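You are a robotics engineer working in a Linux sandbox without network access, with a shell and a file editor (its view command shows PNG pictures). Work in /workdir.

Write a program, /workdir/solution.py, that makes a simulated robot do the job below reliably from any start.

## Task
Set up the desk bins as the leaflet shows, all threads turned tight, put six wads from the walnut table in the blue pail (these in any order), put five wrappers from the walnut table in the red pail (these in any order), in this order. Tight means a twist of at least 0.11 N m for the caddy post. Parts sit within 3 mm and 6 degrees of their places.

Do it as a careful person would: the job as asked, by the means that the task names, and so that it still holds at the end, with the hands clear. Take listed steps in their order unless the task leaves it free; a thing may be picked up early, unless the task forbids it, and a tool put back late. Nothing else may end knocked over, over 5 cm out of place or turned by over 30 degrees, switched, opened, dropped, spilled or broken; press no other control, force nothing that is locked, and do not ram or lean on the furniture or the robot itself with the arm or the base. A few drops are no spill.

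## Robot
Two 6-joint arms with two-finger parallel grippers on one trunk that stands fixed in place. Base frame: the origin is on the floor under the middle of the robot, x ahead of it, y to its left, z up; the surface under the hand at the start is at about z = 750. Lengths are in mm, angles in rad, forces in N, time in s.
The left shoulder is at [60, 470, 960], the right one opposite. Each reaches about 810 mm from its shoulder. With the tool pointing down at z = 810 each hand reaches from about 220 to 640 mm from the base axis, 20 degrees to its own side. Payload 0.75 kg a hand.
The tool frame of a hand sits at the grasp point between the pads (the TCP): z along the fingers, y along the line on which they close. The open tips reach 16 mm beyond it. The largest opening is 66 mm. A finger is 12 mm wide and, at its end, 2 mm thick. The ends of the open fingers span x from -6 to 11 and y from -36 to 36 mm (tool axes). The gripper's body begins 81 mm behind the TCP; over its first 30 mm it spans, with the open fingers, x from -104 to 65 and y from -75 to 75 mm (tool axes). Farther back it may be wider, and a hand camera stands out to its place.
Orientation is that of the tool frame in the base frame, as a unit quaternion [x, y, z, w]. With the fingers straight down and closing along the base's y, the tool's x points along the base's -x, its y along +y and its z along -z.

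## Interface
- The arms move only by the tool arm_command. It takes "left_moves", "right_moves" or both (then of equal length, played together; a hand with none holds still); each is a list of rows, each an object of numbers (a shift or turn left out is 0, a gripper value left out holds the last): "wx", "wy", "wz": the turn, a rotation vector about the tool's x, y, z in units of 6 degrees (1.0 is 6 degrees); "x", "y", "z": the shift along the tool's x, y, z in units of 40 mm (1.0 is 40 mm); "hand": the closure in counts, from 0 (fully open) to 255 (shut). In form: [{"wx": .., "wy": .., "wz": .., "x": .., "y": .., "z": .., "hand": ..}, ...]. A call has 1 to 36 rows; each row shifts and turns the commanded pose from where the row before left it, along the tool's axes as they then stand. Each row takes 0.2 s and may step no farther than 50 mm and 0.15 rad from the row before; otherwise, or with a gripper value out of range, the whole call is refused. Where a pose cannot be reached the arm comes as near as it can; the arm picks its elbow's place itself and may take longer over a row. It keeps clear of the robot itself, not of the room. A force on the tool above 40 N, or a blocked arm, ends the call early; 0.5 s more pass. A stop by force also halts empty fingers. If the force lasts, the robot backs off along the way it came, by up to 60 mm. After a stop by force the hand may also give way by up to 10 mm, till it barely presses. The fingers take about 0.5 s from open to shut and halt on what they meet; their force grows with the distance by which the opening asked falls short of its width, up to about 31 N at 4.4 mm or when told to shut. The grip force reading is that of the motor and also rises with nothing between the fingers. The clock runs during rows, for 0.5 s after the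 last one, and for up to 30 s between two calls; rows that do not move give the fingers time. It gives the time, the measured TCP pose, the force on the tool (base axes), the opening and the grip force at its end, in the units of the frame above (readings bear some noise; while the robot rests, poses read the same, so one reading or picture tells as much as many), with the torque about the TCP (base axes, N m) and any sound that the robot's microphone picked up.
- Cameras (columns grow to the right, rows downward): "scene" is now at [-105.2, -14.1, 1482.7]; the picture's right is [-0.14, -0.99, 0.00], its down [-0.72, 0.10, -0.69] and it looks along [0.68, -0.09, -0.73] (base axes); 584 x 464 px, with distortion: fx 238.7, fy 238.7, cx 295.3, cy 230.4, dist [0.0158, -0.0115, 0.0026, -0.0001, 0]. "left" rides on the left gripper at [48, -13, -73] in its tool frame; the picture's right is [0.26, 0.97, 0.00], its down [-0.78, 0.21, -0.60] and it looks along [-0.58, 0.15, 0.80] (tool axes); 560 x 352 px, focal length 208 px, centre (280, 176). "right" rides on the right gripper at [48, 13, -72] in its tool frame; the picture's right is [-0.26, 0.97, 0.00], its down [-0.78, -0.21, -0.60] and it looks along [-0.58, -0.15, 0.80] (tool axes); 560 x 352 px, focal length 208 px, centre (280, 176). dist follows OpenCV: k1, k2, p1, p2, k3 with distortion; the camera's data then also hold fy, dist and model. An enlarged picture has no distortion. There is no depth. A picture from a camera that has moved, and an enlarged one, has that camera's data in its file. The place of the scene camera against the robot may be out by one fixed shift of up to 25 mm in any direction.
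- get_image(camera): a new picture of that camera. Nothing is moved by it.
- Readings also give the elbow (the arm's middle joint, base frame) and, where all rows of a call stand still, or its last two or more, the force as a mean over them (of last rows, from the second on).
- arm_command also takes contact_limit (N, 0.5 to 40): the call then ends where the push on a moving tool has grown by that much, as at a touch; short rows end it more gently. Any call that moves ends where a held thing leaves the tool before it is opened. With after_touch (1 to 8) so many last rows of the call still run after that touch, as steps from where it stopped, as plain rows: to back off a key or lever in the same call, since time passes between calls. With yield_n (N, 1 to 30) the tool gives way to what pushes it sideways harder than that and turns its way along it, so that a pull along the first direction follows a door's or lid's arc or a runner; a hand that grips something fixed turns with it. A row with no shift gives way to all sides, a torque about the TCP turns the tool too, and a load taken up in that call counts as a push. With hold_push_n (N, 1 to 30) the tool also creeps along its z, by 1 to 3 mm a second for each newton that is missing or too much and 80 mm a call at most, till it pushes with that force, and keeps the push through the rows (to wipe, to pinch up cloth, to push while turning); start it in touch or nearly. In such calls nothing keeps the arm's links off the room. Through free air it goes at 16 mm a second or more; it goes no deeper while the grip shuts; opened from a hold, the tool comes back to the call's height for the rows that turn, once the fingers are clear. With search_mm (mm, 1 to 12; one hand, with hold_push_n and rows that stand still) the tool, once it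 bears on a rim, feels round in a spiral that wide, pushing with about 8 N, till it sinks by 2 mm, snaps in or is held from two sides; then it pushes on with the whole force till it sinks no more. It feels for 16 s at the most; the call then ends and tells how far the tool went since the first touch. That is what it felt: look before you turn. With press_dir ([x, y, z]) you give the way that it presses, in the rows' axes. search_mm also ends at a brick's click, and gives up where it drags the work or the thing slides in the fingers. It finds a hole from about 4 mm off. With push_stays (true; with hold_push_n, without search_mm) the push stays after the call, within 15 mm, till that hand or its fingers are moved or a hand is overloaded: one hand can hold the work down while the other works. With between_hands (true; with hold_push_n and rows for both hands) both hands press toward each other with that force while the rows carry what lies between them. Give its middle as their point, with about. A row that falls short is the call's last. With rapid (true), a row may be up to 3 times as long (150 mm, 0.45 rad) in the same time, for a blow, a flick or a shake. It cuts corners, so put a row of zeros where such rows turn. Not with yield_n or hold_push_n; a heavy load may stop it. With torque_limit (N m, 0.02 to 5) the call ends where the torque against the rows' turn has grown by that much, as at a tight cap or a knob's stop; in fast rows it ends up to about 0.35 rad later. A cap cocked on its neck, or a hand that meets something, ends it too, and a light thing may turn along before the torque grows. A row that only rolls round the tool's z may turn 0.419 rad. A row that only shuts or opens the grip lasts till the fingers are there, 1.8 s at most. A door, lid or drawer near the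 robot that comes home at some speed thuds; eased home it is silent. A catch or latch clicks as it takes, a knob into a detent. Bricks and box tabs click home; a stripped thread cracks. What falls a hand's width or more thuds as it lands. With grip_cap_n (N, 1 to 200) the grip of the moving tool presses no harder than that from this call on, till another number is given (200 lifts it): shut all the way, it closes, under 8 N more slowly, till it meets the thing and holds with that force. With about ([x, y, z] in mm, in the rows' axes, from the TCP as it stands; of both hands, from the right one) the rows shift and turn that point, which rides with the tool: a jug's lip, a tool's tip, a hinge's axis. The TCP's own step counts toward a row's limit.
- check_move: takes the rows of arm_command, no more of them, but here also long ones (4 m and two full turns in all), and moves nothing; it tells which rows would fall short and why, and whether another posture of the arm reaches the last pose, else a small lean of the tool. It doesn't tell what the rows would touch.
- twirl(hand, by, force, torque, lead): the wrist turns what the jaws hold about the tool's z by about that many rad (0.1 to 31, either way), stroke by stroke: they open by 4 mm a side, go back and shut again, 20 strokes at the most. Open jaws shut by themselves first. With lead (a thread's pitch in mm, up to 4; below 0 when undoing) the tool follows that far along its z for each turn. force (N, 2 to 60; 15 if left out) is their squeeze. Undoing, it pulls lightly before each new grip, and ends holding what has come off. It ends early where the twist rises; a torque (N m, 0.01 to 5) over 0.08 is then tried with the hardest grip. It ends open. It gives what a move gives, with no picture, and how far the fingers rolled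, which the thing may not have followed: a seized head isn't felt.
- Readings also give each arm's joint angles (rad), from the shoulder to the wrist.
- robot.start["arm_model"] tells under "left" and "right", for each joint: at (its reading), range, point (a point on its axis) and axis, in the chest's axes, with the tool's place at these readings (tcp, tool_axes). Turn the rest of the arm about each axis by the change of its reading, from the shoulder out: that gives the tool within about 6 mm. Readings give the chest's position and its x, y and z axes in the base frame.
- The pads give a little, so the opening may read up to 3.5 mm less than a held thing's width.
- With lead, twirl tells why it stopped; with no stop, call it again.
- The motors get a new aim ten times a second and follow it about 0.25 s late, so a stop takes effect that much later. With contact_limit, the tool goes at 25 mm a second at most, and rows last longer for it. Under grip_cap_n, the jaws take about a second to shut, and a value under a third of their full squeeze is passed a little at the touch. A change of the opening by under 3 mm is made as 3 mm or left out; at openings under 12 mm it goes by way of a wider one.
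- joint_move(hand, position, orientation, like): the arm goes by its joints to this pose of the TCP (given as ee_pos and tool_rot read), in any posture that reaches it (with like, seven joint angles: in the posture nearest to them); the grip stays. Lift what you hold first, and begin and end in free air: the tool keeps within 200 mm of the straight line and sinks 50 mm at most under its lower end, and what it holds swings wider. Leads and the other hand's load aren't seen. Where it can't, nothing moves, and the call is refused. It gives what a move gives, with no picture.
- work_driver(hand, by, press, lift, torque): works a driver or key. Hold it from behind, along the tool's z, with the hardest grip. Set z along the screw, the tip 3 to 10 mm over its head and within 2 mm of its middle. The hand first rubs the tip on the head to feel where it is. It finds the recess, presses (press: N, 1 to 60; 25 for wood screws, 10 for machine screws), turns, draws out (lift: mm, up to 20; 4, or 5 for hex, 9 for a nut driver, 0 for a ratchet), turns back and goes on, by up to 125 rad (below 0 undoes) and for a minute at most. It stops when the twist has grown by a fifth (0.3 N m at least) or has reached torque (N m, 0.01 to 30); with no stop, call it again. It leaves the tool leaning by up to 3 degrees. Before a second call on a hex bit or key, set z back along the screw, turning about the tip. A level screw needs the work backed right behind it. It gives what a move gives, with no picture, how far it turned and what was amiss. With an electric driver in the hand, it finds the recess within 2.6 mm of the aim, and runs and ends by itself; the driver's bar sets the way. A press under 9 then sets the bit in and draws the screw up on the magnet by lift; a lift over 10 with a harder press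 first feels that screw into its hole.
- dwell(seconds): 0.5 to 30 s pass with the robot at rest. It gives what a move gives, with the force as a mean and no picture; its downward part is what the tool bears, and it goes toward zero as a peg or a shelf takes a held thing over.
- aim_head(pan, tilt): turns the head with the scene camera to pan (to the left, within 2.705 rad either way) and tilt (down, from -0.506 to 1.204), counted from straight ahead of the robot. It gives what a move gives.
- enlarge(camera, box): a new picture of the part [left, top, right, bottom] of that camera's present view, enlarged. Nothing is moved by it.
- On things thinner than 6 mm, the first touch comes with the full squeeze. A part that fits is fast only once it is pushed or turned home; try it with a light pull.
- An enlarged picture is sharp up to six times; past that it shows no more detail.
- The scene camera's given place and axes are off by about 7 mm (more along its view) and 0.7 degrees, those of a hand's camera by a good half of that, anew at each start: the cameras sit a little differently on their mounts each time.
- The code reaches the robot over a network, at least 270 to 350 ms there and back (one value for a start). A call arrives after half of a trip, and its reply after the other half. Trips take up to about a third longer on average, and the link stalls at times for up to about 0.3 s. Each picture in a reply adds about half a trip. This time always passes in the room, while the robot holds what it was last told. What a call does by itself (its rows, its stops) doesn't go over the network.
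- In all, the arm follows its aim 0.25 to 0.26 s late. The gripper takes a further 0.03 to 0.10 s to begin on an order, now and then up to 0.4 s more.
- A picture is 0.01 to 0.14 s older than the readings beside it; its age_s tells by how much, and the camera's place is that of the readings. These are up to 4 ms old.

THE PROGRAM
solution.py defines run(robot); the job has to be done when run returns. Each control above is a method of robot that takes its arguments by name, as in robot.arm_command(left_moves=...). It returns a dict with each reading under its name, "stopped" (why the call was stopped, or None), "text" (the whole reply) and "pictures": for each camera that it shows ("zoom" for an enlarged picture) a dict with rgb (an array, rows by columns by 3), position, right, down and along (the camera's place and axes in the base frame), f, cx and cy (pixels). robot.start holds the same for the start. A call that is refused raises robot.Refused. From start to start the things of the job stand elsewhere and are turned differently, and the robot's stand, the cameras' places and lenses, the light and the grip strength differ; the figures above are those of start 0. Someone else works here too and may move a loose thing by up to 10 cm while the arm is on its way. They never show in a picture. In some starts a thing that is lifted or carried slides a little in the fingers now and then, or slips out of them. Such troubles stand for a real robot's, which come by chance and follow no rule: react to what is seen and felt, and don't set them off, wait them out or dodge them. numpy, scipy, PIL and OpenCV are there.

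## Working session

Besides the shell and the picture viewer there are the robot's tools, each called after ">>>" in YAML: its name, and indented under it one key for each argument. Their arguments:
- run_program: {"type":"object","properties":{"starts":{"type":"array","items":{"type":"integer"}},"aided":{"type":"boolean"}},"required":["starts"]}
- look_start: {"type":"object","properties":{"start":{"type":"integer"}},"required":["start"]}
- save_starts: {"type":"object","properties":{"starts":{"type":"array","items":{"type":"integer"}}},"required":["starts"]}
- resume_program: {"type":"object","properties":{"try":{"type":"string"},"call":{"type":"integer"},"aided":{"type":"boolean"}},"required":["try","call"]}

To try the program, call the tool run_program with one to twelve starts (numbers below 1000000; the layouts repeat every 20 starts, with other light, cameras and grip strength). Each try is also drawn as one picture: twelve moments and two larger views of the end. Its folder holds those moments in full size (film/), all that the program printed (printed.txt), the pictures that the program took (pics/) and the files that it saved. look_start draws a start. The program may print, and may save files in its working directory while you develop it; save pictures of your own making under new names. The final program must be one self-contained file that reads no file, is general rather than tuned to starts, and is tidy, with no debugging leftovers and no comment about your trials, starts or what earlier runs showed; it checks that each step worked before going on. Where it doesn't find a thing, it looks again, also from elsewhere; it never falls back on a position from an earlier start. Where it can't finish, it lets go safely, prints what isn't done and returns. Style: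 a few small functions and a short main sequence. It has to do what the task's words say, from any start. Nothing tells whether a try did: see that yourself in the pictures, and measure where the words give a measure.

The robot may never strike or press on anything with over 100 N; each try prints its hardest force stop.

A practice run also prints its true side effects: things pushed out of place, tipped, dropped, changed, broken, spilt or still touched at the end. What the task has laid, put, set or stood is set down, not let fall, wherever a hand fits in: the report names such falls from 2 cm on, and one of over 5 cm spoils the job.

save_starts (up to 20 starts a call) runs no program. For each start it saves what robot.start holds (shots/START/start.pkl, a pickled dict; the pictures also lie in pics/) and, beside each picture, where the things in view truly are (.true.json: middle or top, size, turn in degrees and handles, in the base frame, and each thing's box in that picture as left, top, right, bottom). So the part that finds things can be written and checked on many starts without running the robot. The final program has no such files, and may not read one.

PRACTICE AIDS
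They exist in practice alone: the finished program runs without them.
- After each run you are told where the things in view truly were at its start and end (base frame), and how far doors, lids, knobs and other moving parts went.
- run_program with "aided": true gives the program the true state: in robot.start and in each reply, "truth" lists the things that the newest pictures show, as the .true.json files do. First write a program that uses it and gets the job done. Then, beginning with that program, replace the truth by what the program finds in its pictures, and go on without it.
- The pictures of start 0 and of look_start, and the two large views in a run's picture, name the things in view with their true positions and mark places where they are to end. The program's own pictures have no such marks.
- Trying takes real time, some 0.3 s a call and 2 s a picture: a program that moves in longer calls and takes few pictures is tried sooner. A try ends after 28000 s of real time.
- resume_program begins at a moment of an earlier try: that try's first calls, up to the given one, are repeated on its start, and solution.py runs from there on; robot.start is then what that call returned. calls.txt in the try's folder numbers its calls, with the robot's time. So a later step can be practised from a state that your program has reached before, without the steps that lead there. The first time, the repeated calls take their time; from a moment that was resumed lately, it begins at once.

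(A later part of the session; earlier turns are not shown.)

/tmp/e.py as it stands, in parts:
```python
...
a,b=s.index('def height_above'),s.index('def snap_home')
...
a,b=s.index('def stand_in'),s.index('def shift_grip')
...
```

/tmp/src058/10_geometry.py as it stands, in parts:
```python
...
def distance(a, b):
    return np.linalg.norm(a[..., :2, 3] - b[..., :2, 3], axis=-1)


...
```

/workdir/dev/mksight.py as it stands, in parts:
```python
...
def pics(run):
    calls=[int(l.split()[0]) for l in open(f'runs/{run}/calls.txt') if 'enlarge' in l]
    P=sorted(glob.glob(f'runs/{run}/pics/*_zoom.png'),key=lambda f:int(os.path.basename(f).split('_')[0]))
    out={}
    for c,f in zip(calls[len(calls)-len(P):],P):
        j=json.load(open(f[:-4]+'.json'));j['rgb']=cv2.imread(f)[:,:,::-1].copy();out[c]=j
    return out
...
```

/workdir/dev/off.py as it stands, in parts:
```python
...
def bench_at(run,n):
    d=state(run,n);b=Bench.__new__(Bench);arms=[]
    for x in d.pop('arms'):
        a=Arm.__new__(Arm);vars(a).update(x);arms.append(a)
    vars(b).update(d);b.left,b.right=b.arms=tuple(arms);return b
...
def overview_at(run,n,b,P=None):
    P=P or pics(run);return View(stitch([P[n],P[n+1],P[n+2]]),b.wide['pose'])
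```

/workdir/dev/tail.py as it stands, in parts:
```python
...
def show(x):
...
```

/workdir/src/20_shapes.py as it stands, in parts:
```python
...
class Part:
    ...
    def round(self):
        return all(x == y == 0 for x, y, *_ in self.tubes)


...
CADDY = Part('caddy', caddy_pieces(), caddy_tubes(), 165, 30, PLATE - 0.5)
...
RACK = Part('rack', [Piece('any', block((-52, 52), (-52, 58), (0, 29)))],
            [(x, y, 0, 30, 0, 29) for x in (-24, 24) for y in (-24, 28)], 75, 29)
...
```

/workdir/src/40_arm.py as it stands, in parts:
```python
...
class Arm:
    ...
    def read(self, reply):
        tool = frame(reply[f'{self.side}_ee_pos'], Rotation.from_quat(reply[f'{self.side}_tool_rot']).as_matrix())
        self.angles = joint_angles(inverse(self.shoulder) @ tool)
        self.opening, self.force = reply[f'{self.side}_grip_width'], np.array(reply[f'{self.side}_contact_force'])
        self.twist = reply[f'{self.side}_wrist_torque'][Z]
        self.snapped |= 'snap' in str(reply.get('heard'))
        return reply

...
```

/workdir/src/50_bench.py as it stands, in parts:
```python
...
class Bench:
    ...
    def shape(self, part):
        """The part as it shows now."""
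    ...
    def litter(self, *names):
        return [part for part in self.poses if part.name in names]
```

```bash
cd /workdir && cat src/90_main.py; echo ------; cat dev/whole.py; echo ------; cat dev/build.py; echo -----; cat dev/tail.py; echo ----; cat dev/rs.sh; echo ----; cat dev/tr.sh; echo ---; cat dev/ed.py; echo; echo ---; cat dev/pic.py; echo ---; cat dev/off.py; ls dev
```

```text
# ---------------------------------------------------------------- the job

TRIES = 12


def recover(bench):
    """Feels what the hands still hold, takes them aside and looks at the table anew.

    A part that has failed twice in the same grip is set down, to be taken afresh.
    """
    for arm in bench.arms:
        if arm.load and arm.grip(0) < grips_of(arm.load).widths[0]:
            arm.load = None
        if arm.load not in (None, CADDY, *bench.mounted):
            travel(bench, arm, arm.home)
    look_round(bench)
    for arm in bench.arms:
        if arm.load not in (None, CADDY, *bench.mounted) and not arm.load.sunk and bench.failures % 3 == 2:
            put_aside(bench, arm)


def attempt(bench, step, *arguments):
    for bench.failures in range(TRIES):
        try:
            if bench.failures and bench.map:
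                recover(bench)
            return step(bench, *arguments)
        except (Trouble, bench.robot.Refused) as trouble:
            last = trouble
    raise Trouble(last)


def withdraw(bench):
    """Sets down what the hands still hold and takes them clear."""
    for arm in bench.arms:
        with contextlib.suppress(Trouble, bench.robot.Refused):
            if arm.load is CADDY or arm.load in bench.mounted:
                release(bench, arm, grips_of(arm.load).opening)
            elif arm.load:
                put_aside(bench, arm)
    with contextlib.suppress(Trouble, bench.robot.Refused):
        park(bench)


STEPS = (('find the things', get_ready),
         ('calibrate the arms', calibrate_arms, 4, 60),
         ('bring the caddy within reach', fetch_caddy, 1),
         ('calibrate the arms finely', calibrate_arms, 9, 40),
         ('screw the post tight', screw_post),
         ('set the caddy straight', fetch_caddy, 2),
         ('snap the knob on', mount, KNOB, snap_knob),
         ('put the blue pail in', mount, BLUE_PAIL, stand_pail),
         ('put the red pail in', mount, RED_PAIL, stand_pail),
         ('turn the owls to the front', owls_to_front, 2.5 * DEG),
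         ('lay the yellow ring on', mount, YELLOW_RING, lay_ring),
         ('snap the yellow ring home', press_ring, YELLOW_RING),
         ('lay the green ring on', mount, GREEN_RING, lay_ring),
         ('snap the green ring home', press_ring, GREEN_RING),
         ('check the owls', owls_to_front, 3.5 * DEG),
         ('put the red sign in', mount, RED_SIGN, slot_sign),
         ('put the blue sign in', mount, BLUE_SIGN, slot_sign),
         ('check the owls again', owls_to_front, 4 * DEG),
         *((f'put wad {k + 1} in the blue pail', bin_piece, 'wad', BLUE_PAIL) for k in range(6)),
         ('check for stray wads', bin_strays, 'wad', BLUE_PAIL),
         *((f'put wrapper {k + 1} in the red pail', bin_piece, 'wrapper', RED_PAIL) for k in range(5)),
         ('check for stray wrappers', bin_strays, 'wrapper', RED_PAIL))


def run(robot):
    bench = Bench(robot)
    for number, (_, step, *arguments) in enumerate(STEPS):
        try:
            attempt(bench, step, *arguments)
        except Trouble as trouble:
            print(f'Stopped, as {trouble}. Not done:', '; '.join(name for name, *_ in STEPS[number:]))
            break
    withdraw(bench)
------
def run(robot):
  try:
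    b=begin(robot);steps(b,FIRST);park(b);b.look(apply(b.poses[CADDY],b.shape(CADDY).corners));say('DONE')
  except SystemExit: pass
FIRST=0
------
#!/usr/bin/env python3
# build.py [experiment.py [runs/NNN_startS/stateK.pkl]]
import sys,glob,base64,zlib,re
s=''.join(open(f).read() for f in sorted(glob.glob('/workdir/src/*.py')))
if len(sys.argv)>1:
    r='None'
    if len(sys.argv)>2:
        r=repr((int(re.findall(r'state(\d+)',sys.argv[2])[0]),base64.b64encode(zlib.compress(open(sys.argv[2],'rb').read())).decode()))
    s+=open('/workdir/dev/tail.py').read()+f'RESUME={r}\n'+open(sys.argv[1]).read()
open('/workdir/solution.py','w').write(s.rstrip()+'\n');compile(s,'s','exec')
-----


# ================================================================ development hooks
import pickle, base64, zlib, time, traceback, functools
np.set_printoptions(suppress=True, linewidth=200, precision=1)
NAMES={'bin caddy':CADDY,'blue pail':BLUE_PAIL,'red pail':RED_PAIL,'caddy post':POST,'carrying knob':KNOB,'yellow pail ring':YELLOW_RING,'green pail ring':GREEN_RING,'blue sign':BLUE_SIGN,'red sign':RED_SIGN,'rack':RACK}
LOGF=open('trace.txt','w')
class Spy:
    def __init__(s,robot,n=0): s.r=robot;s.start=robot.start;s.Refused=robot.Refused;s.n=n;s.last=robot.start;s.truth=None
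    def __getattr__(s,name):
        f=getattr(s.r,name)
        def call(**k):
            s.n+=1
            r=f(**k);s.last=r
            if r.get('truth') and r.get('pictures'): s.truth=r['truth']
            if name not in('enlarge','get_image','check_move'):
                side=k.get('hand') or ('left' if 'left_moves' in k else 'right');rows=k.get(side+'_moves',[])
                o={a:b for a,b in k.items() if a not in('left_moves','right_moves','hand','position','orientation')}
                extra=[l for l in r['text'].split('\n') if not l.startswith(('stops so far','left joints','right joints','left_','right_','time_s','chest','head','truth'))]
                log(f"   {name[:5]} {side[0]} n={len(rows)} {o or ''} p={np.array(r[side+'_ee_pos'])} F={np.array(r[side+'_contact_force'])} w={r[side+'_grip_width']} T={r[side+'_wrist_torque'][2]} t={r['time_s']}",*[e[:260] for e in extra])
            return r
        return call
SPY=None
def log(*a): print(f'[{SPY.n}]',*a,file=LOGF,flush=True)
def say(*a): log('##',*a);print(f'[{SPY.n}]',*a)
def show(x):
    if isinstance(x,Part): return x.name
    if isinstance(x,Arm): return x.side
    if isinstance(x,np.ndarray) and x.shape==(4,4): return f"<{x[:3,3]} y{yaw_of(x)/DEG:.1f} t{min(tilt_of(x),np.pi-tilt_of(x))/DEG:.1f}>"
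    if isinstance(x,np.ndarray): return str(x) if x.size<8 else f'a{x.shape}'
    if isinstance(x,(tuple,list)): return '('+','.join(show(y) for y in x[:4])+')'
    if isinstance(x,(float,np.floating)): return f'{x:.2f}'
    if isinstance(x,(int,str,bool,np.bool_)) or x is None: return str(x)
    return '.'
def traced(f,enter=False):
    @functools.wraps(f)
    def g(*a,**k):
        if enter: log('>',f.__name__,*[show(x) for x in a if not isinstance(x,Bench)])
        t=time.process_time()
        try: r=f(*a,**k)
        except Trouble as e:
            log('!',f.__name__,e);raise
        if not enter or r is not None: log('=',f.__name__,*[show(x) for x in a if not isinstance(x,Bench)],'->',show(r),f'{time.process_time()-t:.1f}s')
        return r
    return g
_fit=fit
DUMP=[p.name for p in (*LOOSE,CADDY)]
def fit(sights,guess,*a,**k):
    pose,share=_fit(sights,guess,*a,**k)
    if isinstance(sights[0][1],Part):
        if sights[0][0].rgb.shape[1]<900:
            log('  fit',sights[0][1].name,show(pose),'d',change_between(guess,pose)/[1,1,1,DEG,DEG,DEG],f'share {share:.2f}')
            if DUMP and sights[0][1].name in DUMP: pickle.dump(([(v.pose,v.f,v.centre,cv2.imencode('.png',v.hidden)[1]) for v,_ in sights],guess,a,k),open(f'fit{SPY.n:04d}.pkl','wb'))
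            for j,(v,part) in enumerate(sights):
                im=(255*(np.clip(v.rgb[:,:,::-1],0,255)/255.)**.7).astype(np.uint8);im[v.hidden>0]//=2
                for c,P,n in outline(v,part,pose):
                    for u in v.project(apply(pose,P)):
                        if np.all(abs(u)<3000): cv2.circle(im,tuple(int(round(q*16)) for q in u),9,(255,255,255),-1,cv2.LINE_AA,4)
                cv2.imwrite(f'fit{SPY.n:04d}_{j}.jpg',im)
    return pose,share
_settle=Arm.settle
def settle(self,pose,*a,**k):
    n=SPY.n;d0=change_between(pose,self.pose)/[1,1,1,DEG,DEG,DEG];r=_settle(self,pose,*a,**k)
    log('  settle',d0,'->',change_between(pose,self.pose)/[1,1,1,DEG,DEG,DEG],SPY.n-n);t=self.trim.copy();_weigh(self);log('  trim',np.round(t[1:3]/DEG,2).tolist(),'obs',np.round(self.trim[1:3]/DEG,2).tolist());self.trim=t;return r
Arm.settle=settle
_weigh=Arm.weigh
def weigh(self):
    t=self.trim.copy();_weigh(self);log('  weigh',np.round(t[1:3]/DEG,2).tolist(),'->',np.round(self.trim[1:3]/DEG,2).tolist())
Arm.weigh=weigh
_isdown=is_down
def is_down(b,arm,place,h):
    r=_isdown(b,arm,place,h);log('  is_down',arm.load.name,r,f'{height_above(arm,place):.1f}<{h:.1f}',change_between(place,arm.pose@arm.load_pose)/[1,1,1,DEG,DEG,DEG],'w',arm.opening);return r
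class Pk(pickle.Pickler):
    def persistent_id(s,o):
        if isinstance(o,Part): return next((('n',k) for k,v in NAMES.items() if v is o),('s',o.name,id(o)))
        if isinstance(o,Spy): return ('r',)
class Up(pickle.Unpickler):
    made={}
    def persistent_load(s,i):
        return NAMES[i[1]] if i[0]=='n' else SPY if i[0]=='r' else s.made.setdefault(i,scrap(i[1]))
def checkpoint(b,tag):
    v=lambda w:dict(f=w.f,cx=w.centre[0]+.5,cy=w.centre[1]+.5,shape=w.rgb.shape,pose=w.pose)
    d={k:x for k,x in vars(b).items() if k not in('left','right','arms','wide','map')}
    d['wide']=v(b.wide);d['arms']=[dict(vars(a),wide=v(a.wide)) for a in b.arms]
    with open(f'state{SPY.n}.pkl','wb') as f: Pk(f).dump(d)
    log('checkpoint',tag,SPY.n)
def restore(blob):
    import io
    d=Up(io.BytesIO(zlib.decompress(base64.b64decode(blob)))).load()
    v=lambda w:View(dict(w,rgb=np.zeros(w['shape'],np.uint8)),w['pose'])
    b=Bench.__new__(Bench);arms=[]
    for x in d.pop('arms'):
        a=Arm.__new__(Arm);a.snapped=False;vars(a).update(x);a.wide=v(a.wide);a.read(SPY.start);arms.append(a)
    vars(b).update(d);b.wide=v(b.wide);b.left,b.right=b.arms=tuple(arms);b.map=None
    if not any(a.load for a in arms) and all(abs(a.home-a.angles).max()<.06 for a in arms): b.survey()
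    return b
def begin(robot):
    global SPY
    SPY=Spy(robot,RESUME[0] if RESUME else 0)
    for n in TRACE:
        if n in globals(): globals()[n]=traced(globals()[n],True)
    return restore(RESUME[1]) if RESUME else Bench(SPY)
TRACE='hook_in lead_to sight_owl put_in screw_tight tighten put_aside calibrate close_in set_down release shift_to pick_for fetch_caddy clear_lane drag_once hand_over examine snap_home put_in_pail way_into take_litter recover look_down_on'.split()

def steps(b,first,last=99):
    for name,f,*a in STEPS[first:last]:
        log('STEP',name);guarded(b,attempt,f,*a);checkpoint(b,name)
_attempt=attempt
def attempt(b,f,*a):
    @functools.wraps(f)
    def g(b,*a):
        try: return f(b,*a)
        except (Trouble,SPY.Refused) as e:
            say('trouble',f.__name__,*map(show,a),':',e);checkpoint(b,'trouble');raise
    return _attempt(b,g,*a)
_recover=recover
def recover(b):
    try: return _recover(b)
    except Trouble as e:
        say('trouble in recover:',e);raise
def guarded(b,f,*a):
    try: return f(b,*a)
    except Exception as e:
        say('FAILED',f.__name__,repr(e) if isinstance(e,Trouble) else traceback.format_exc()[-900:]);checkpoint(b,'failed');raise SystemExit
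----
#!/bin/bash
# rs.sh RUN STATE FIRST [LAST]
sed "s/^FIRST=0/FIRST=$3/; s/steps(b,FIRST)/steps(b,FIRST,${4:-99})/" dev/whole.py > /tmp/x.py; python3 dev/build.py /tmp/x.py runs/$1/state$2.pkl
----
#!/bin/bash
# tr.sh RUN FROM TO [brief]
awk -F'[][]' -v a=$2 -v b=$3 '$2>=a && $2<=b' /workdir/runs/$1/trace.txt | grep -v "> examine\|= close_in\|= shift_to\|> release\|\]    joint" | if [ -n "$4" ]; then grep -v "settle" | awk '!/arm_c/ || /stopped|out of|sound|click/'; else cat; fi | sed 's/ \+/ /g; s/; the commanded pose.*//' | cut -c1-${W:-210}
---
def sub(f,a,b,n=1):
    import glob
    p,=glob.glob('/workdir/src/'+f+'*');s=open(p).read();assert s.count(a)>=1,(f,a);assert n!=1 or s.count(a)==1,('many',f,a);open(p,'w').write(s.replace(a,b))

---
#!/usr/bin/env python3
# pic.py RUN:CALL ... [cols]  -> /tmp/m.png of the enlarged pictures (or fit overlays with f prefix) of these calls
import sys,glob,cv2,numpy as np,os
ims=[];cols=3;W=int(os.environ.get('W',480))
for a in sys.argv[1:]:
    if ':' not in a: cols=int(a);continue
    run,cs=a.split(':')
    for c in cs.split(','):
        if c[0]=='f':
            L=[cv2.imread(f) for f in sorted(glob.glob(f'/workdir/runs/{run}/fit{int(c[1:]):04d}_*.jpg'))]
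        else:
            calls=[int(l.split()[0]) for l in open(f'/workdir/runs/{run}/calls.txt') if 'enlarge' in l]
            P=sorted(glob.glob(f'/workdir/runs/{run}/pics/*_zoom.png'),key=lambda f:int(os.path.basename(f).split('_')[0]))
            calls=calls[len(calls)-len(P):]
            L=[(255*(cv2.imread(P[calls.index(int(c))])/255.)**.75).astype(np.uint8)]
        for im in L:
            im=cv2.resize(im,(W,int(W*im.shape[0]/im.shape[1])),interpolation=cv2.INTER_AREA);cv2.putText(im,c,(4,16),0,.55,(0,255,0),2);ims.append(im)
h=max(i.shape[0] for i in ims);cols=min(cols,len(ims));M=np.zeros((-(-len(ims)//cols)*h,cols*W,3),np.uint8)
for k,i in enumerate(ims): M[k//cols*h:k//cols*h+i.shape[0],k%cols*W:k%cols*W+W]=i
if os.path.exists('/tmp/m.png'): os.remove('/tmp/m.png')
cv2.imwrite('/tmp/m.png',M)
---
exec(open('/workdir/dev/mksight.py').read().split("if __name__")[0])
np.set_printoptions(precision=2)
def state(run,n): return Up(open(f'runs/{run}/state{n}.pkl','rb')).load()
def refit_inputs(run,n,P=None):
    V,guess,a,k=pickle.load(open(f'runs/{run}/fit{n:04d}.pkl','rb'));P=P or pics(run);views=[]
    for pose,f,c,h in V:
        j=max((q for q in P if q<=n and abs(P[q]['f']-f)<1e-6 and abs(P[q]['cx']-.5-c[0])<1e-6));v=View(P[j],pose);v.hidden=cv2.imdecode(h,0);views.append(v)
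    return views,guess,a,k
def bench_at(run,n):
    d=state(run,n);b=Bench.__new__(Bench);arms=[]
    for x in d.pop('arms'):
        a=Arm.__new__(Arm);vars(a).update(x);arms.append(a)
    vars(b).update(d);b.left,b.right=b.arms=tuple(arms);return b
def hand_view(arm,pic,opening=66):
    arm.opening=opening;arm.angles=joint_angles(inverse(arm.shoulder)@camera_pose(pic)@inverse(arm.given_mount))
    return arm.hide(View(pic,arm.pose@nudged(arm.mount,arm.error[11:])))
def overview_at(run,n,b,P=None):
    P=P or pics(run);return View(stitch([P[n],P[n+1],P[n+2]]),b.wide['pose'])
an1.py
an2.py
an3.py
an4.py
base.py
build.py
cal_005_start13.pkl
cal_005_start9.pkl
cams009.pkl
e1.py
e2.py
e3.py
e4.py
e5.py
e6.py
ed.py
fitcaddy.py
fitfinger.py
kin.py
layouts.pkl
lib.py
lit.pkl
m1.py
m2.py
mklay.py
mklit.py
mksight.py
mock.py
mont.py
off.py
ov.py
owl.py
pic.py
rs.sh
sight005.pkl
sight023.pkl
t1.py
t10.py
t11.py
t12.py
t13.py
t14.py
t15.py
t2.py
t3.py
t4.py
t5.py
t6.py
t7.py
t8.py
t9.py
tail.py
tlit.py
tr.sh
vt.py
whole.py
wr.py
x1.py
x2.py
x3.py
xlit.py
```

View /workdir/start0/pics/000_scene.png

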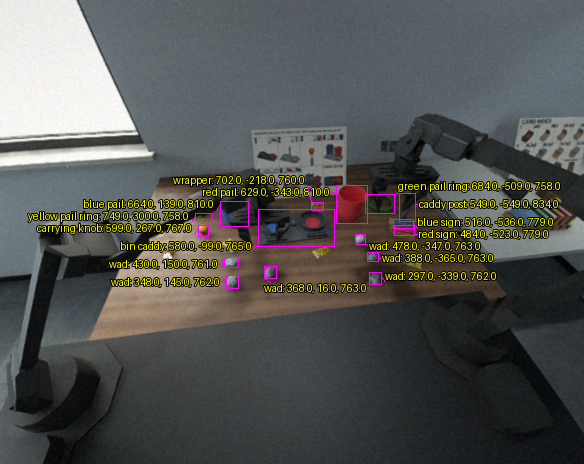

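```bash
cd /workdir && for s in 56 57 59 60 63; do echo == $s; cat runs/059_start$s/printed.txt | cut -c1-200 | head -8; done; ls runs/059_start57 | grep -v "^fit\|^state" | head; cat dev/mksight.py | head -40; cat dev/wr.py
```

```text
== 56
[142] trouble fetch_caddy 1 : the wrapper is in the caddy's way
[152] trouble fetch_caddy 1 : the wrapper is in the caddy's way
[160] trouble fetch_caddy 1 : the wrapper is in the caddy's way
[168] trouble fetch_caddy 1 : the wrapper is in the caddy's way
[176] trouble fetch_caddy 1 : the wrapper is in the caddy's way
[184] trouble fetch_caddy 1 : the wrapper is in the caddy's way
[192] trouble fetch_caddy 1 : the wrapper is in the caddy's way
[200] trouble fetch_caddy 1 : the wrapper is in the caddy's way
== 57
[685] trouble bin_piece wad blue pail : the wad has slipped out of the fingers
[704] trouble bin_piece wad blue pail : the fingers missed the wad
[806] trouble bin_piece wrapper red pail : the wrapper has slipped out of the fingers
[914] trouble bin_piece wrapper red pail : no further wrapper is to be had
[954] trouble bin_piece wrapper red pail : no further wrapper is to be had
[992] trouble bin_piece wrapper red pail : no further wrapper is to be had
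[1031] trouble bin_piece wrapper red pail : no further wrapper is to be had
[1069] trouble bin_piece wrapper red pail : no further wrapper is to be had
== 59
[939] trouble bin_piece wrapper red pail : no further wrapper is to be had
[977] trouble bin_piece wrapper red pail : no further wrapper is to be had
[1015] trouble bin_piece wrapper red pail : no further wrapper is to be had
[1053] trouble bin_piece wrapper red pail : no further wrapper is to be had
[1092] trouble bin_piece wrapper red pail : no further wrapper is to be had
[1130] trouble bin_piece wrapper red pail : no further wrapper is to be had
[1168] trouble bin_piece wrapper red pail : no further wrapper is to be had
[1206] trouble bin_piece wrapper red pail : no further wrapper is to be had
== 60
[542] trouble owls_to_front 0.04 : the blue pail's owl does not come to the front
[998] trouble bin_piece wrapper red pail : the fingers missed the wrapper
[1071] trouble bin_piece wrapper red pail : no further wrapper is to be had
[1111] trouble bin_piece wrapper red pail : no further wrapper is to be had
[1150] trouble bin_piece wrapper red pail : no further wrapper is to be had
[1189] trouble bin_piece wrapper red pail : no further wrapper is to be had
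[1228] trouble bin_piece wrapper red pail : no further wrapper is to be had
[1267] trouble bin_piece wrapper red pail : no further wrapper is to be had
== 63
[815] trouble bin_piece wrapper red pail : the wrapper has slipped out of the fingers
[837] trouble bin_piece wrapper red pail : the wrapper did not come up
[929] trouble bin_piece wrapper red pail : no further wrapper is to be had
[967] trouble bin_piece wrapper red pail : no further wrapper is to be had
[1005] trouble bin_piece wrapper red pail : no further wrapper is to be had
[1043] trouble bin_piece wrapper red pail : no further wrapper is to be had
[1081] trouble bin_piece wrapper red pail : no further wrapper is to be had
[1120] trouble bin_piece wrapper red pail : no further wrapper is to be had
calls.txt
film
film.png
pics
printed.txt
solution.py
trace.txt
exec(open('/workdir/dev/lib.py').read())
import json,os
exec(open('/workdir/dev/tail.py').read().replace("open('trace.txt','w')","open('/dev/null','w')"));fit=_fit
def pics(run):
    calls=[int(l.split()[0]) for l in open(f'runs/{run}/calls.txt') if 'enlarge' in l]
    P=sorted(glob.glob(f'runs/{run}/pics/*_zoom.png'),key=lambda f:int(os.path.basename(f).split('_')[0]))
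    out={}
    for c,f in zip(calls[len(calls)-len(P):],P):
        j=json.load(open(f[:-4]+'.json'));j['rgb']=cv2.imread(f)[:,:,::-1].copy();out[c]=j
    return out
if __name__=='__main__':
  D=[]
  for run,st in (('023_start0',198),('023_start4',322),('023_start2',50),('015_start0',49),('013_start4',None),('012_start7',None)):
    fs=glob.glob(f'runs/{run}/state*.pkl')
    if not fs: continue
    d=Up(open(f'runs/{run}/state{st}.pkl' if st else fs[0],'rb')).load();P=pics(run)
    for x in d['arms']:
        x.pop('wide');x.pop('robot');L=[]
        for ang,seen,true in x['sightings']:
            cam=x['shoulder']@joint_frames(ang)[-1]@x['given_mount']
            c=min(P,key=lambda c:np.linalg.norm(np.array(P[c]['position'])-cam[:3,3]));L.append((c,P[c]))
        D.append((run,x,L))
  pickle.dump(D,open('dev/sight023.pkl','wb'));print([(r,x['side'],len(L)) for r,x,L in D])
import sys,re,glob
for f in sorted(sum((glob.glob(f'runs/{a}*/trace.txt') for a in sys.argv[2:]),[])):
    L=open(f).read().split('\n')
    for i,l in enumerate(L):
        if '> close_in' in l and sys.argv[1] in l:
            out=[f.split('/')[1][-2:],l.split(']')[0][1:],l.split()[3][0],re.search(r't([\d.]+)>',l).group(1)]
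            seq=[]
            for m in L[i+1:i+40]:
                if '> close_in' in m: break
                if 'arm_c' in m:
                    p=re.search(r'p=\[(.*?)\]',m).group(1).split();F=re.search(r'F=\[(.*?)\]',m).group(1).split();w=re.search(r'w=([\d.]+)',m).group(1)
                    seq.append((m,p,F,w))
            k=[j for j,s in enumerate(seq) if "'grip_cap_n': 12" in s[0]]
            if not k or k[0]+3>=len(seq): continue
            k=k[0]
            out+=[f"xy {float(seq[k][1][0]):.0f},{float(seq[k][1][1]):.0f} z",' '.join(s[1][2] for s in seq[k-1:k+3]),'F',' '.join(s[2][2] for s in seq[k-1:k+3]),'w',seq[k][3],seq[k+2][3],seq[k+3][3],'SLIP' if any('left the tool' in s[0] for s in seq[k:]) else '']
            print(*out)
```

```bash
cd /workdir && cat dev/lib.py; cat > /tmp/a.py <<'E'
exec(open('/workdir/dev/off.py').read())
ims=[]
for run,n in (('059_start57',914),('059_start59',939),('059_start60',1071),('059_start63',929),('059_start56',142)):
    b=bench_at(run,n);P=pics(run)
    print(run,'caddy',show(b.poses[CADDY]),'rack',show(b.poses[RACK]))
    for p in b.litter('wad','wrapper'):
        q=b.poses[p];print('  ',p.name,show(q),[round(distance(q,a.shoulder)) for a in b.arms])
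    # last overview
    ks=[k for k in sorted(P) if k<=n and k+2 in P and k+1 in P and abs(P[k]['f']-P[k+1]['f'])<60 and np.allclose(P[k]['position'],P[k+2]['position']) and P[k]['position'][2]>1400 and P[k]['f']<1500]
    k=ks[-1];v=overview_at(run,k,b,P)
    im=(255*(np.clip(v.rgb,0,255)/255)**.7).astype(np.uint8)[:,:,::-1]
    im=cv2.resize(im,(1300,int(1300*im.shape[0]/im.shape[1])));ims.append(im[:330])
h=min(i.shape[0] for i in ims)
cv2.imwrite('/tmp/m.png',np.vstack([i[:h] for i in ims]))
E
python3 /tmp/a.py
```

```text
import glob,pickle,sys,time
exec(''.join(open(f).read() for f in sorted(glob.glob('/workdir/src/*.py'))))
np.set_printoptions(suppress=True,linewidth=200,precision=2)
def given(p): return frame(p['position'],np.stack([p['right'],p['down'],p['along']],1))
def overlay(view,items,sc=1.0,g=0.75,raw=None):
    im=cv2.resize((255*(np.clip(view.rgb[:,:,::-1],0,255)/255.)**g).astype(np.uint8),None,fx=sc,fy=sc,interpolation=cv2.INTER_CUBIC)
    for part,pose in items:
        for c,P,n in outline(view,part,pose):
            for u in view.project(apply(pose,P)):
                if np.all(abs(u)<3000): cv2.circle(im,tuple(int(round(k*16)) for k in((u+.5)*sc-.5)),11,(255,255,255) if c!='grey' else (0,255,0),-1,cv2.LINE_AA,4)
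    return im
def grid(ims,cols,out='/tmp/m.png'):
    h=max(i.shape[0] for i in ims);w=max(i.shape[1] for i in ims);M=np.zeros((-(-len(ims)//cols)*h,cols*w,3),np.uint8)
    for k,i in enumerate(ims): M[k//cols*h:k//cols*h+i.shape[0],k%cols*w:k%cols*w+i.shape[1]]=i
    cv2.imwrite(out,M)
NAMES={'bin caddy':CADDY,'blue pail':BLUE_PAIL,'red pail':RED_PAIL,'caddy post':POST,'carrying knob':KNOB,'yellow pail ring':YELLOW_RING,'green pail ring':GREEN_RING,'blue sign':BLUE_SIGN,'red sign':RED_SIGN}
def truepose(t):
    p=NAMES[t['name']];c=t['centre'];return on_table(c[0],c[1],(t['yaw']+0)*DEG,8 if p in(POST,BLUE_SIGN,RED_SIGN) else 0)
059_start57 caddy <[339.21  -4.45 750.  ] y-89.8 t0.0> rack <[ 475.14 -301.68  750.  ] y-100.3 t0.0>
   wrapper <[663.22 131.22 750.  ] y69.6 t0.0> [692, 852]
059_start59 caddy <[340.04  -8.33 750.  ] y-93.1 t0.0> rack <[ 449.67 -537.34  750.  ] y-99.7 t0.0>
   wrapper <[ 668.37 -151.39  750.  ] y101.3 t0.0> [870, 687]
059_start60 caddy <[345.97  -2.13 750.  ] y-90.3 t0.0> rack <[ 507.67 -515.59  750.  ] y-110.8 t0.0>
   wrapper <[ 689.01 -163.21  750.  ] y95.7 t0.0> [893, 700]
059_start63 caddy <[344.46  13.74 750.  ] y-90.5 t0.0> rack <[ 484.72 -317.86  750.  ] y-89.7 t0.0>
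   wrapper <[ 429.99 -399.13  750.  ] y140.8 t0.0> [945, 377]
   wrapper <[ 392.16 -423.89  750.  ] y121.3 t0.0> [954, 335]
   wrapper <[ 394.56 -397.37  750.  ] y-145.4 t0.0> [930, 342]
   wrapper <[ 445.98 -423.2   750.  ] y61.3 t0.0> [973, 389]
059_start56 caddy <[558.16  -9.79 750.  ] y-91.8 t0.0> rack <[ 319.95 -358.    750.  ] y-92.3 t0.0>
   wrapper <[236.88  20.73 750.  ] y80.5 t0.0> [483, 522]
   wad <[296.83 231.55 750.  ] y-151.9 t0.0> [336, 740]
   wad <[308.04 323.02 750.  ] y48.9 t0.0> [288, 831]
   wad <[ 328.03 -450.4   750.  ] y152.0 t0.0> [959, 269]
   wrapper <[ 447.35 -272.46  750.  ] y-152.8 t0.0> [837, 435]
   wrapper <[463.44 323.64 750.  ] y96.9 t0.0> [429, 890]
   wad <[370.45 353.81 753.85] y-165.5 t0.7> [331, 880]
   wad <[389.49 289.25 752.86] y125.8 t1.1> [376, 828]
   wrapper <[ 478.71 -360.99  757.14] y-113.5 t0.0> [931, 433]
   wad <[333.24 415.45 759.94] y174.6 t0.5> [279, 927]
   wrapper <[534.23 332.07 752.41] y99.5 t1.8> [494, 932]
```

View /tmp/m.png

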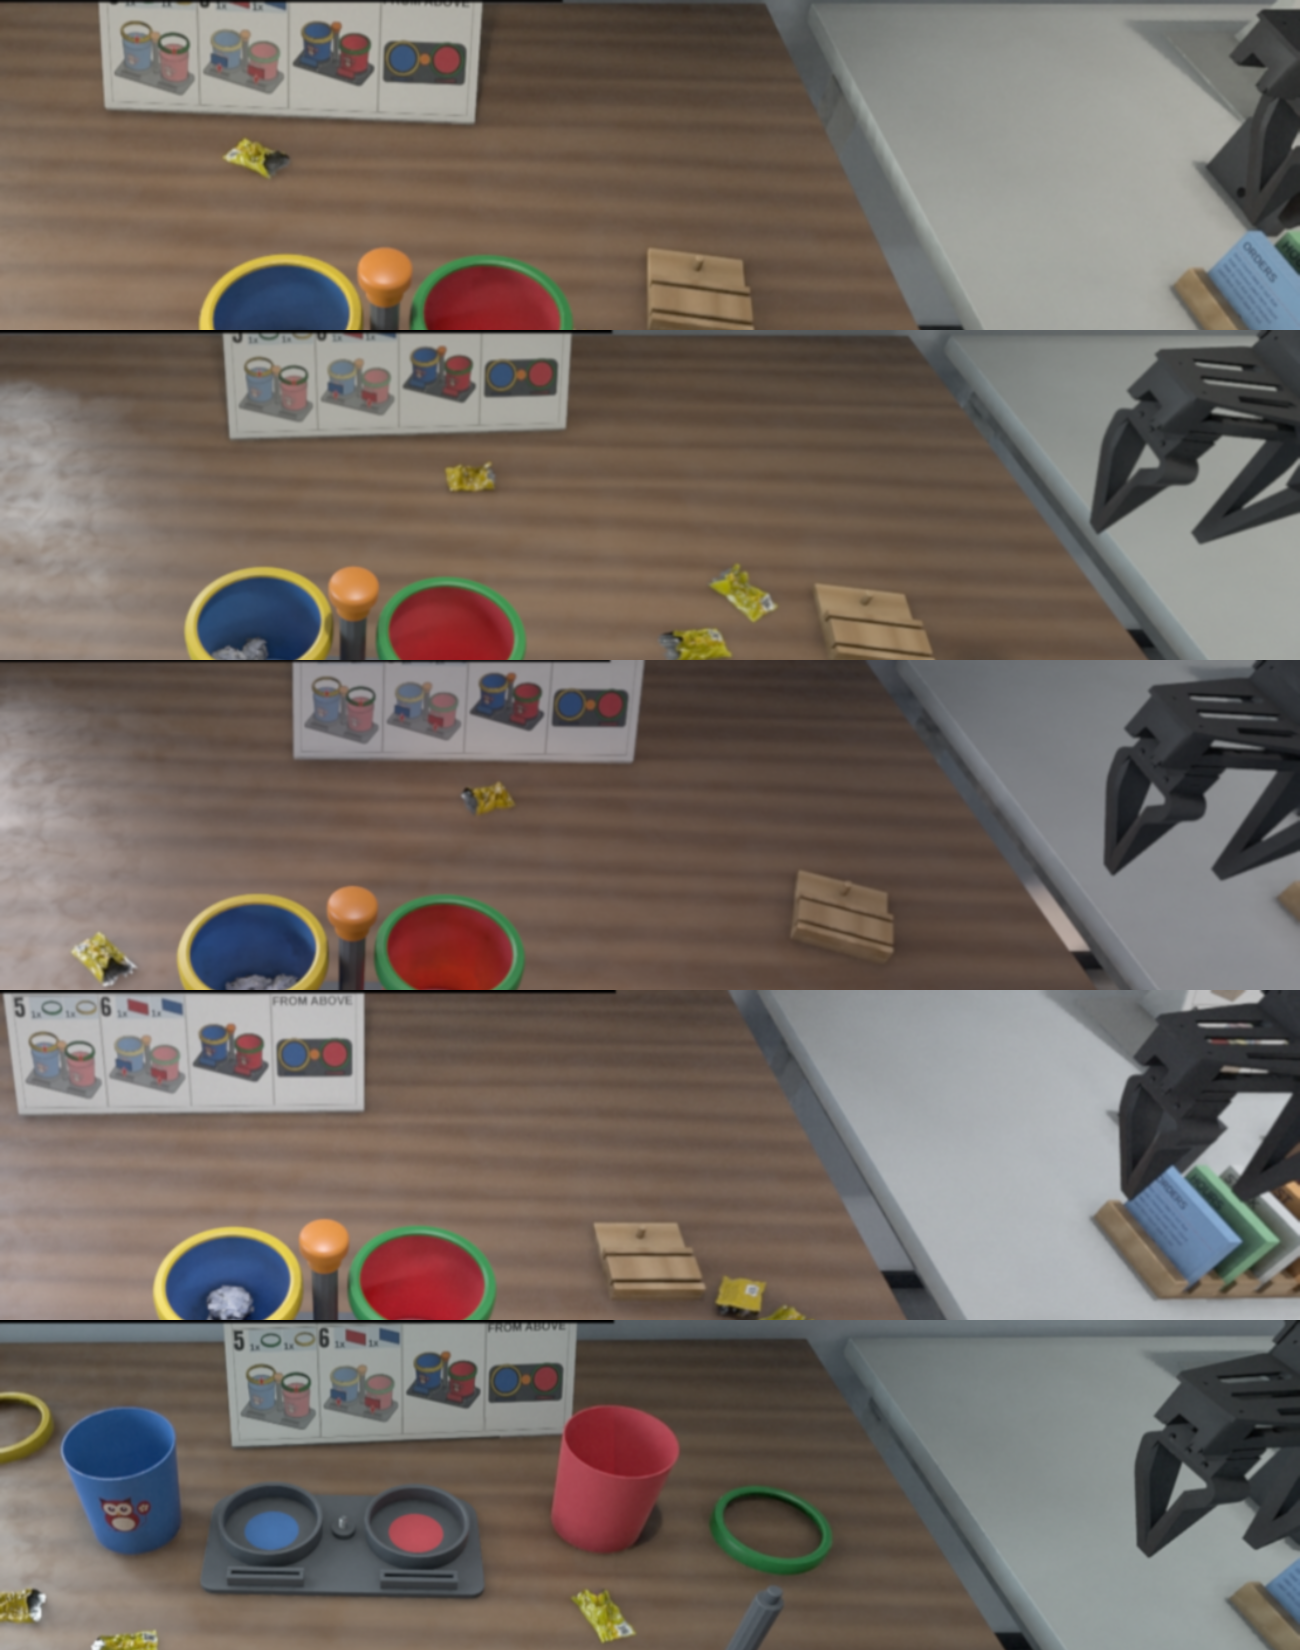

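```bash
cd /workdir && cat > /tmp/a.py <<'E'
import pickle,numpy as np
L=pickle.load(open('dev/layouts.pkl','rb'))
k=next(iter(L)) if isinstance(L,dict) else 0
print(type(L),type(L[k]),str(L[k])[:300])
for s in (sorted(L) if isinstance(L,dict) else range(len(L))):
    T=L[s]
    T=T if isinstance(T,list) else list(T.values())
    out=[]
    for t in T:
        if isinstance(t,dict) and t['name'] in('wad','wrapper'):
            c=t['centre'];out.append((t['name'][:2],round(min(np.hypot(c[0]-60,c[1]-y) for y in(470,-470)))))
    print(s,'wr',sorted(d for n,d in out if n=='wr'),'wad',sorted(d for n,d in out if n=='wa'))
E
python3 /tmp/a.py
```

```text
<class 'dict'> <class 'dict'> {'poses': [('caddy', array([[ 3.48994967e-02,  9.99390827e-01,  0.00000000e+00,
         5.80000000e+02],
       [-9.99390827e-01,  3.48994967e-02,  0.00000000e+00,
        -9.90000000e+01],
       [ 0.00000000e+00,  0.00000000e+00,  1.00000000e+00,
         7.50000000e+02],
       [ 0.00000000e+00,
0 wr [] wad []
1 wr [] wad []
2 wr [] wad []
3 wr [] wad []
4 wr [] wad []
5 wr [] wad []
6 wr [] wad []
7 wr [] wad []
8 wr [] wad []
9 wr [] wad []
10 wr [] wad []
11 wr [] wad []
```

```bash
cd /workdir && dev/tr.sh 059_start63 790 930 b | head -70
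```

```text
[793] fit caddy <[344.4 13.8 750. ] y-90.7 t0.0> d [-0. -0. 0. 0. -0. -0.] share 0.74
[797] checkpoint put wad 6 in the blue pail 797
[797] STEP check for stray wads
[803] fit caddy <[344.6 13.8 750. ] y-90.6 t0.0> d [ 0.2 -0. 0. 0. -0. 0.1] share 0.65
[803] checkpoint check for stray wads 803
[803] STEP put wrapper 1 in the red pail
[803] > take_litter wrapper (right,left)
[803] > close_in right wrapper . <[ 0. 0. 19.6] y-20.0 t10.0>
[805] = examine right wrapper -> True 0.0s
[806] trim [0.0, 0.0] obs [0.63, 0.06]
[810] weigh [0.0, 0.0] -> [-0.01, -0.06]
[813] arm_c r n=4 p=[ 324. -402. 767.4] F=[ 0.5 0.3 -0.9] w=10.3 T=0.0 t=1382.7 stopped in row 1 (right hand): the held thing left the tool
[815] ! take_litter the wrapper has slipped out of the fingers
[815] ## trouble bin_piece wrapper red pail : the wrapper has slipped out of the fingers
[815] checkpoint trouble 815
[815] > recover
[821] fit caddy <[344.6 13.8 750. ] y-90.6 t0.0> d [ 0. 0. 0. 0. -0. 0.] share 0.64
[821] > take_litter wrapper (right,left)
[821] > close_in right wrapper . <[ 0. 0. 19.6] y-10.0 t10.0>
[824] = examine right wrapper -> False 0.0s
[824] = take_litter wrapper (right,left) -> False 0.1s
[824] > take_litter wrapper (right,left)
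[824] > close_in right wrapper . <[ 5. 0. 19.6] y180.0 t10.0>
[826] = examine right wrapper -> True 0.0s
[827] trim [0.0, 0.0] obs [0.34, 0.51]
[831] weigh [0.0, 0.0] -> [-0.19, -0.04]
[834] weigh [-0.19, -0.04] -> [-0.41, -0.07]
[837] ! take_litter the wrapper did not come up
[837] ## trouble bin_piece wrapper red pail : the wrapper did not come up
[837] checkpoint trouble 837
[837] > recover
[843] fit caddy <[344.6 13.8 750. ] y-90.6 t0.0> d [-0. 0. 0. 0. -0. -0.] share 0.65
[843] > take_litter wrapper (right,left)
[843] > close_in right wrapper . <[ 0. 0. 18.5] y180.0 t0.0>
[845] = examine right wrapper -> True 0.0s
[846] trim [0.0, 0.0] obs [0.48, -0.12]
[850] weigh [0.0, 0.0] -> [0.16, 0.13]
[853] = take_litter wrapper (right,left) -> True 0.1s
[853] > put_in_pail right red pail
[853] > way_into right red pail 46.80
[853] = way_into right red pail 46.80 -> (<[357.8 -66.3 882. ] y-51.4 t0.0>,.) 0.2s
[856] fit caddy <[344.6 13.7 750. ] y-90.5 t0.0> d [-0.1 -0.1 0. 0. -0. 0. ] share 0.71
[860] checkpoint put wrapper 1 in the red pail 860
[860] STEP put wrapper 2 in the red pail
[860] > take_litter wrapper (right,left)
[860] > close_in right wrapper . <[ 0. 0. 18.5] y0.0 t0.0>
[862] = examine right wrapper -> True 0.0s
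[863] trim [0.16, 0.13] obs [0.74, 0.06]
[866] weigh [0.16, 0.13] -> [-0.33, -0.22]
[869] = take_litter wrapper (right,left) -> True 0.3s
[869] > put_in_pail right red pail
[869] > way_into right red pail 49.10
[869] = way_into right red pail 49.10 -> (<[357.8 -66.4 882. ] y-141.4 t0.0>,.) 0.1s
[872] fit caddy <[344.8 13.8 750. ] y-90.6 t0.0> d [ 0.2 0.1 -0. 0. -0. -0. ] share 0.67
[876] checkpoint put wrapper 2 in the red pail 876
[876] STEP put wrapper 3 in the red pail
[876] > take_litter wrapper (right,left)
[876] > close_in left wrapper . <[ 0. 0. 18.5] y180.0 t0.0>
[880] = examine left wrapper -> True 0.0s
[881] trim [0.0, 0.0] obs [0.75, -0.07]
[885] weigh [0.0, 0.0] -> [0.03, 0.17]
[888] = take_litter wrapper (right,left) -> True 0.2s
[888] > put_in_pail left red pail
[888] > way_into left red pail 46.30
[888] = way_into left red pail 46.30 -> (<[358. -66.4 882. ] y-76.5 t16.0>,.) 0.2s
[891] fit caddy <[344.5 13.7 750. ] y-90.5 t0.0> d [-0.3 -0. 0. 0. -0. 0. ] share 0.84
[895] checkpoint put wrapper 3 in the red pail 895
[895] STEP put wrapper 4 in the red pail
[895] > take_litter wrapper (right,left)
[895] > look_down_on <[520. 0. 750.] y0.0 t0.0>
```

```bash
cd /workdir && cat > /tmp/a.py <<'E'
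import pickle,numpy as np
L=pickle.load(open('dev/layouts.pkl','rb'))
print(list(L),L[0].keys())
for s in sorted(L):
    out=[(n,round(min(np.hypot(p[0,3]-60,p[1,3]-y) for y in(470,-470)))) for n,p in L[s]['poses'] if n in('wad','wrapper')]
    print(s,'wr',sorted(d for n,d in out if n=='wrapper'),'wad',sorted(d for n,d in out if n=='wad'))
E
python3 /tmp/a.py; python3 - <<'E'
import re,glob
# farthest wrappers in whole tries
for f in sorted(glob.glob('/workdir/runs/05[789]_start*/trace.txt')):
    pass
E
W=650 dev/pic.py 059_start63:899,901,903,905,907,909 2 2>&1 | tail -1; grep -n "enlarge" runs/059_start63/calls.txt | awk -F: '{print $2}' | awk '$1>895 && $1<935{printf "%s ",$1}'
```

```text
[0, 1, 2, 3, 4, 5, 6, 7, 8, 9, 10, 11] dict_keys(['poses', 'leaflet', 'cam', 'ys'])
0 wr [288, 453, 472, 547, 683] wad [270, 342, 434, 434, 488, 548]
1 wr [441, 480, 483, 495, 539] wad [340, 373, 419, 539, 564, 579]
2 wr [263, 382, 395, 434, 496] wad [264, 319, 456, 459, 553, 686]
3 wr [347, 380, 392, 490, 523] wad [263, 359, 378, 476, 503, 604]
4 wr [276, 340, 419, 486, 554] wad [310, 431, 446, 492, 516, 571]
5 wr [333, 409, 525, 634, 701] wad [361, 368, 428, 496, 506, 709]
6 wr [257, 450, 461, 501, 502] wad [305, 312, 396, 397, 504, 698]
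7 wr [441, 499, 502, 509, 637] wad [306, 373, 412, 489, 543, 588]
8 wr [279, 390, 414, 459, 556] wad [381, 393, 476, 507, 527, 687]
9 wr [267, 356, 418, 500, 667] wad [233, 429, 453, 519, 530, 571]
10 wr [373, 396, 449, 449, 548] wad [296, 449, 464, 505, 516, 517]
11 wr [325, 387, 484, 505, 574] wad [230, 397, 427, 479, 503, 543]
ValueError: 899 is not in list
898 901 905 909 913 917 921 925 929 932 933 934 
```

```bash
cd /workdir && W=650 dev/pic.py 059_start63:905,913,921,934 2
```

```text
(no output)
```

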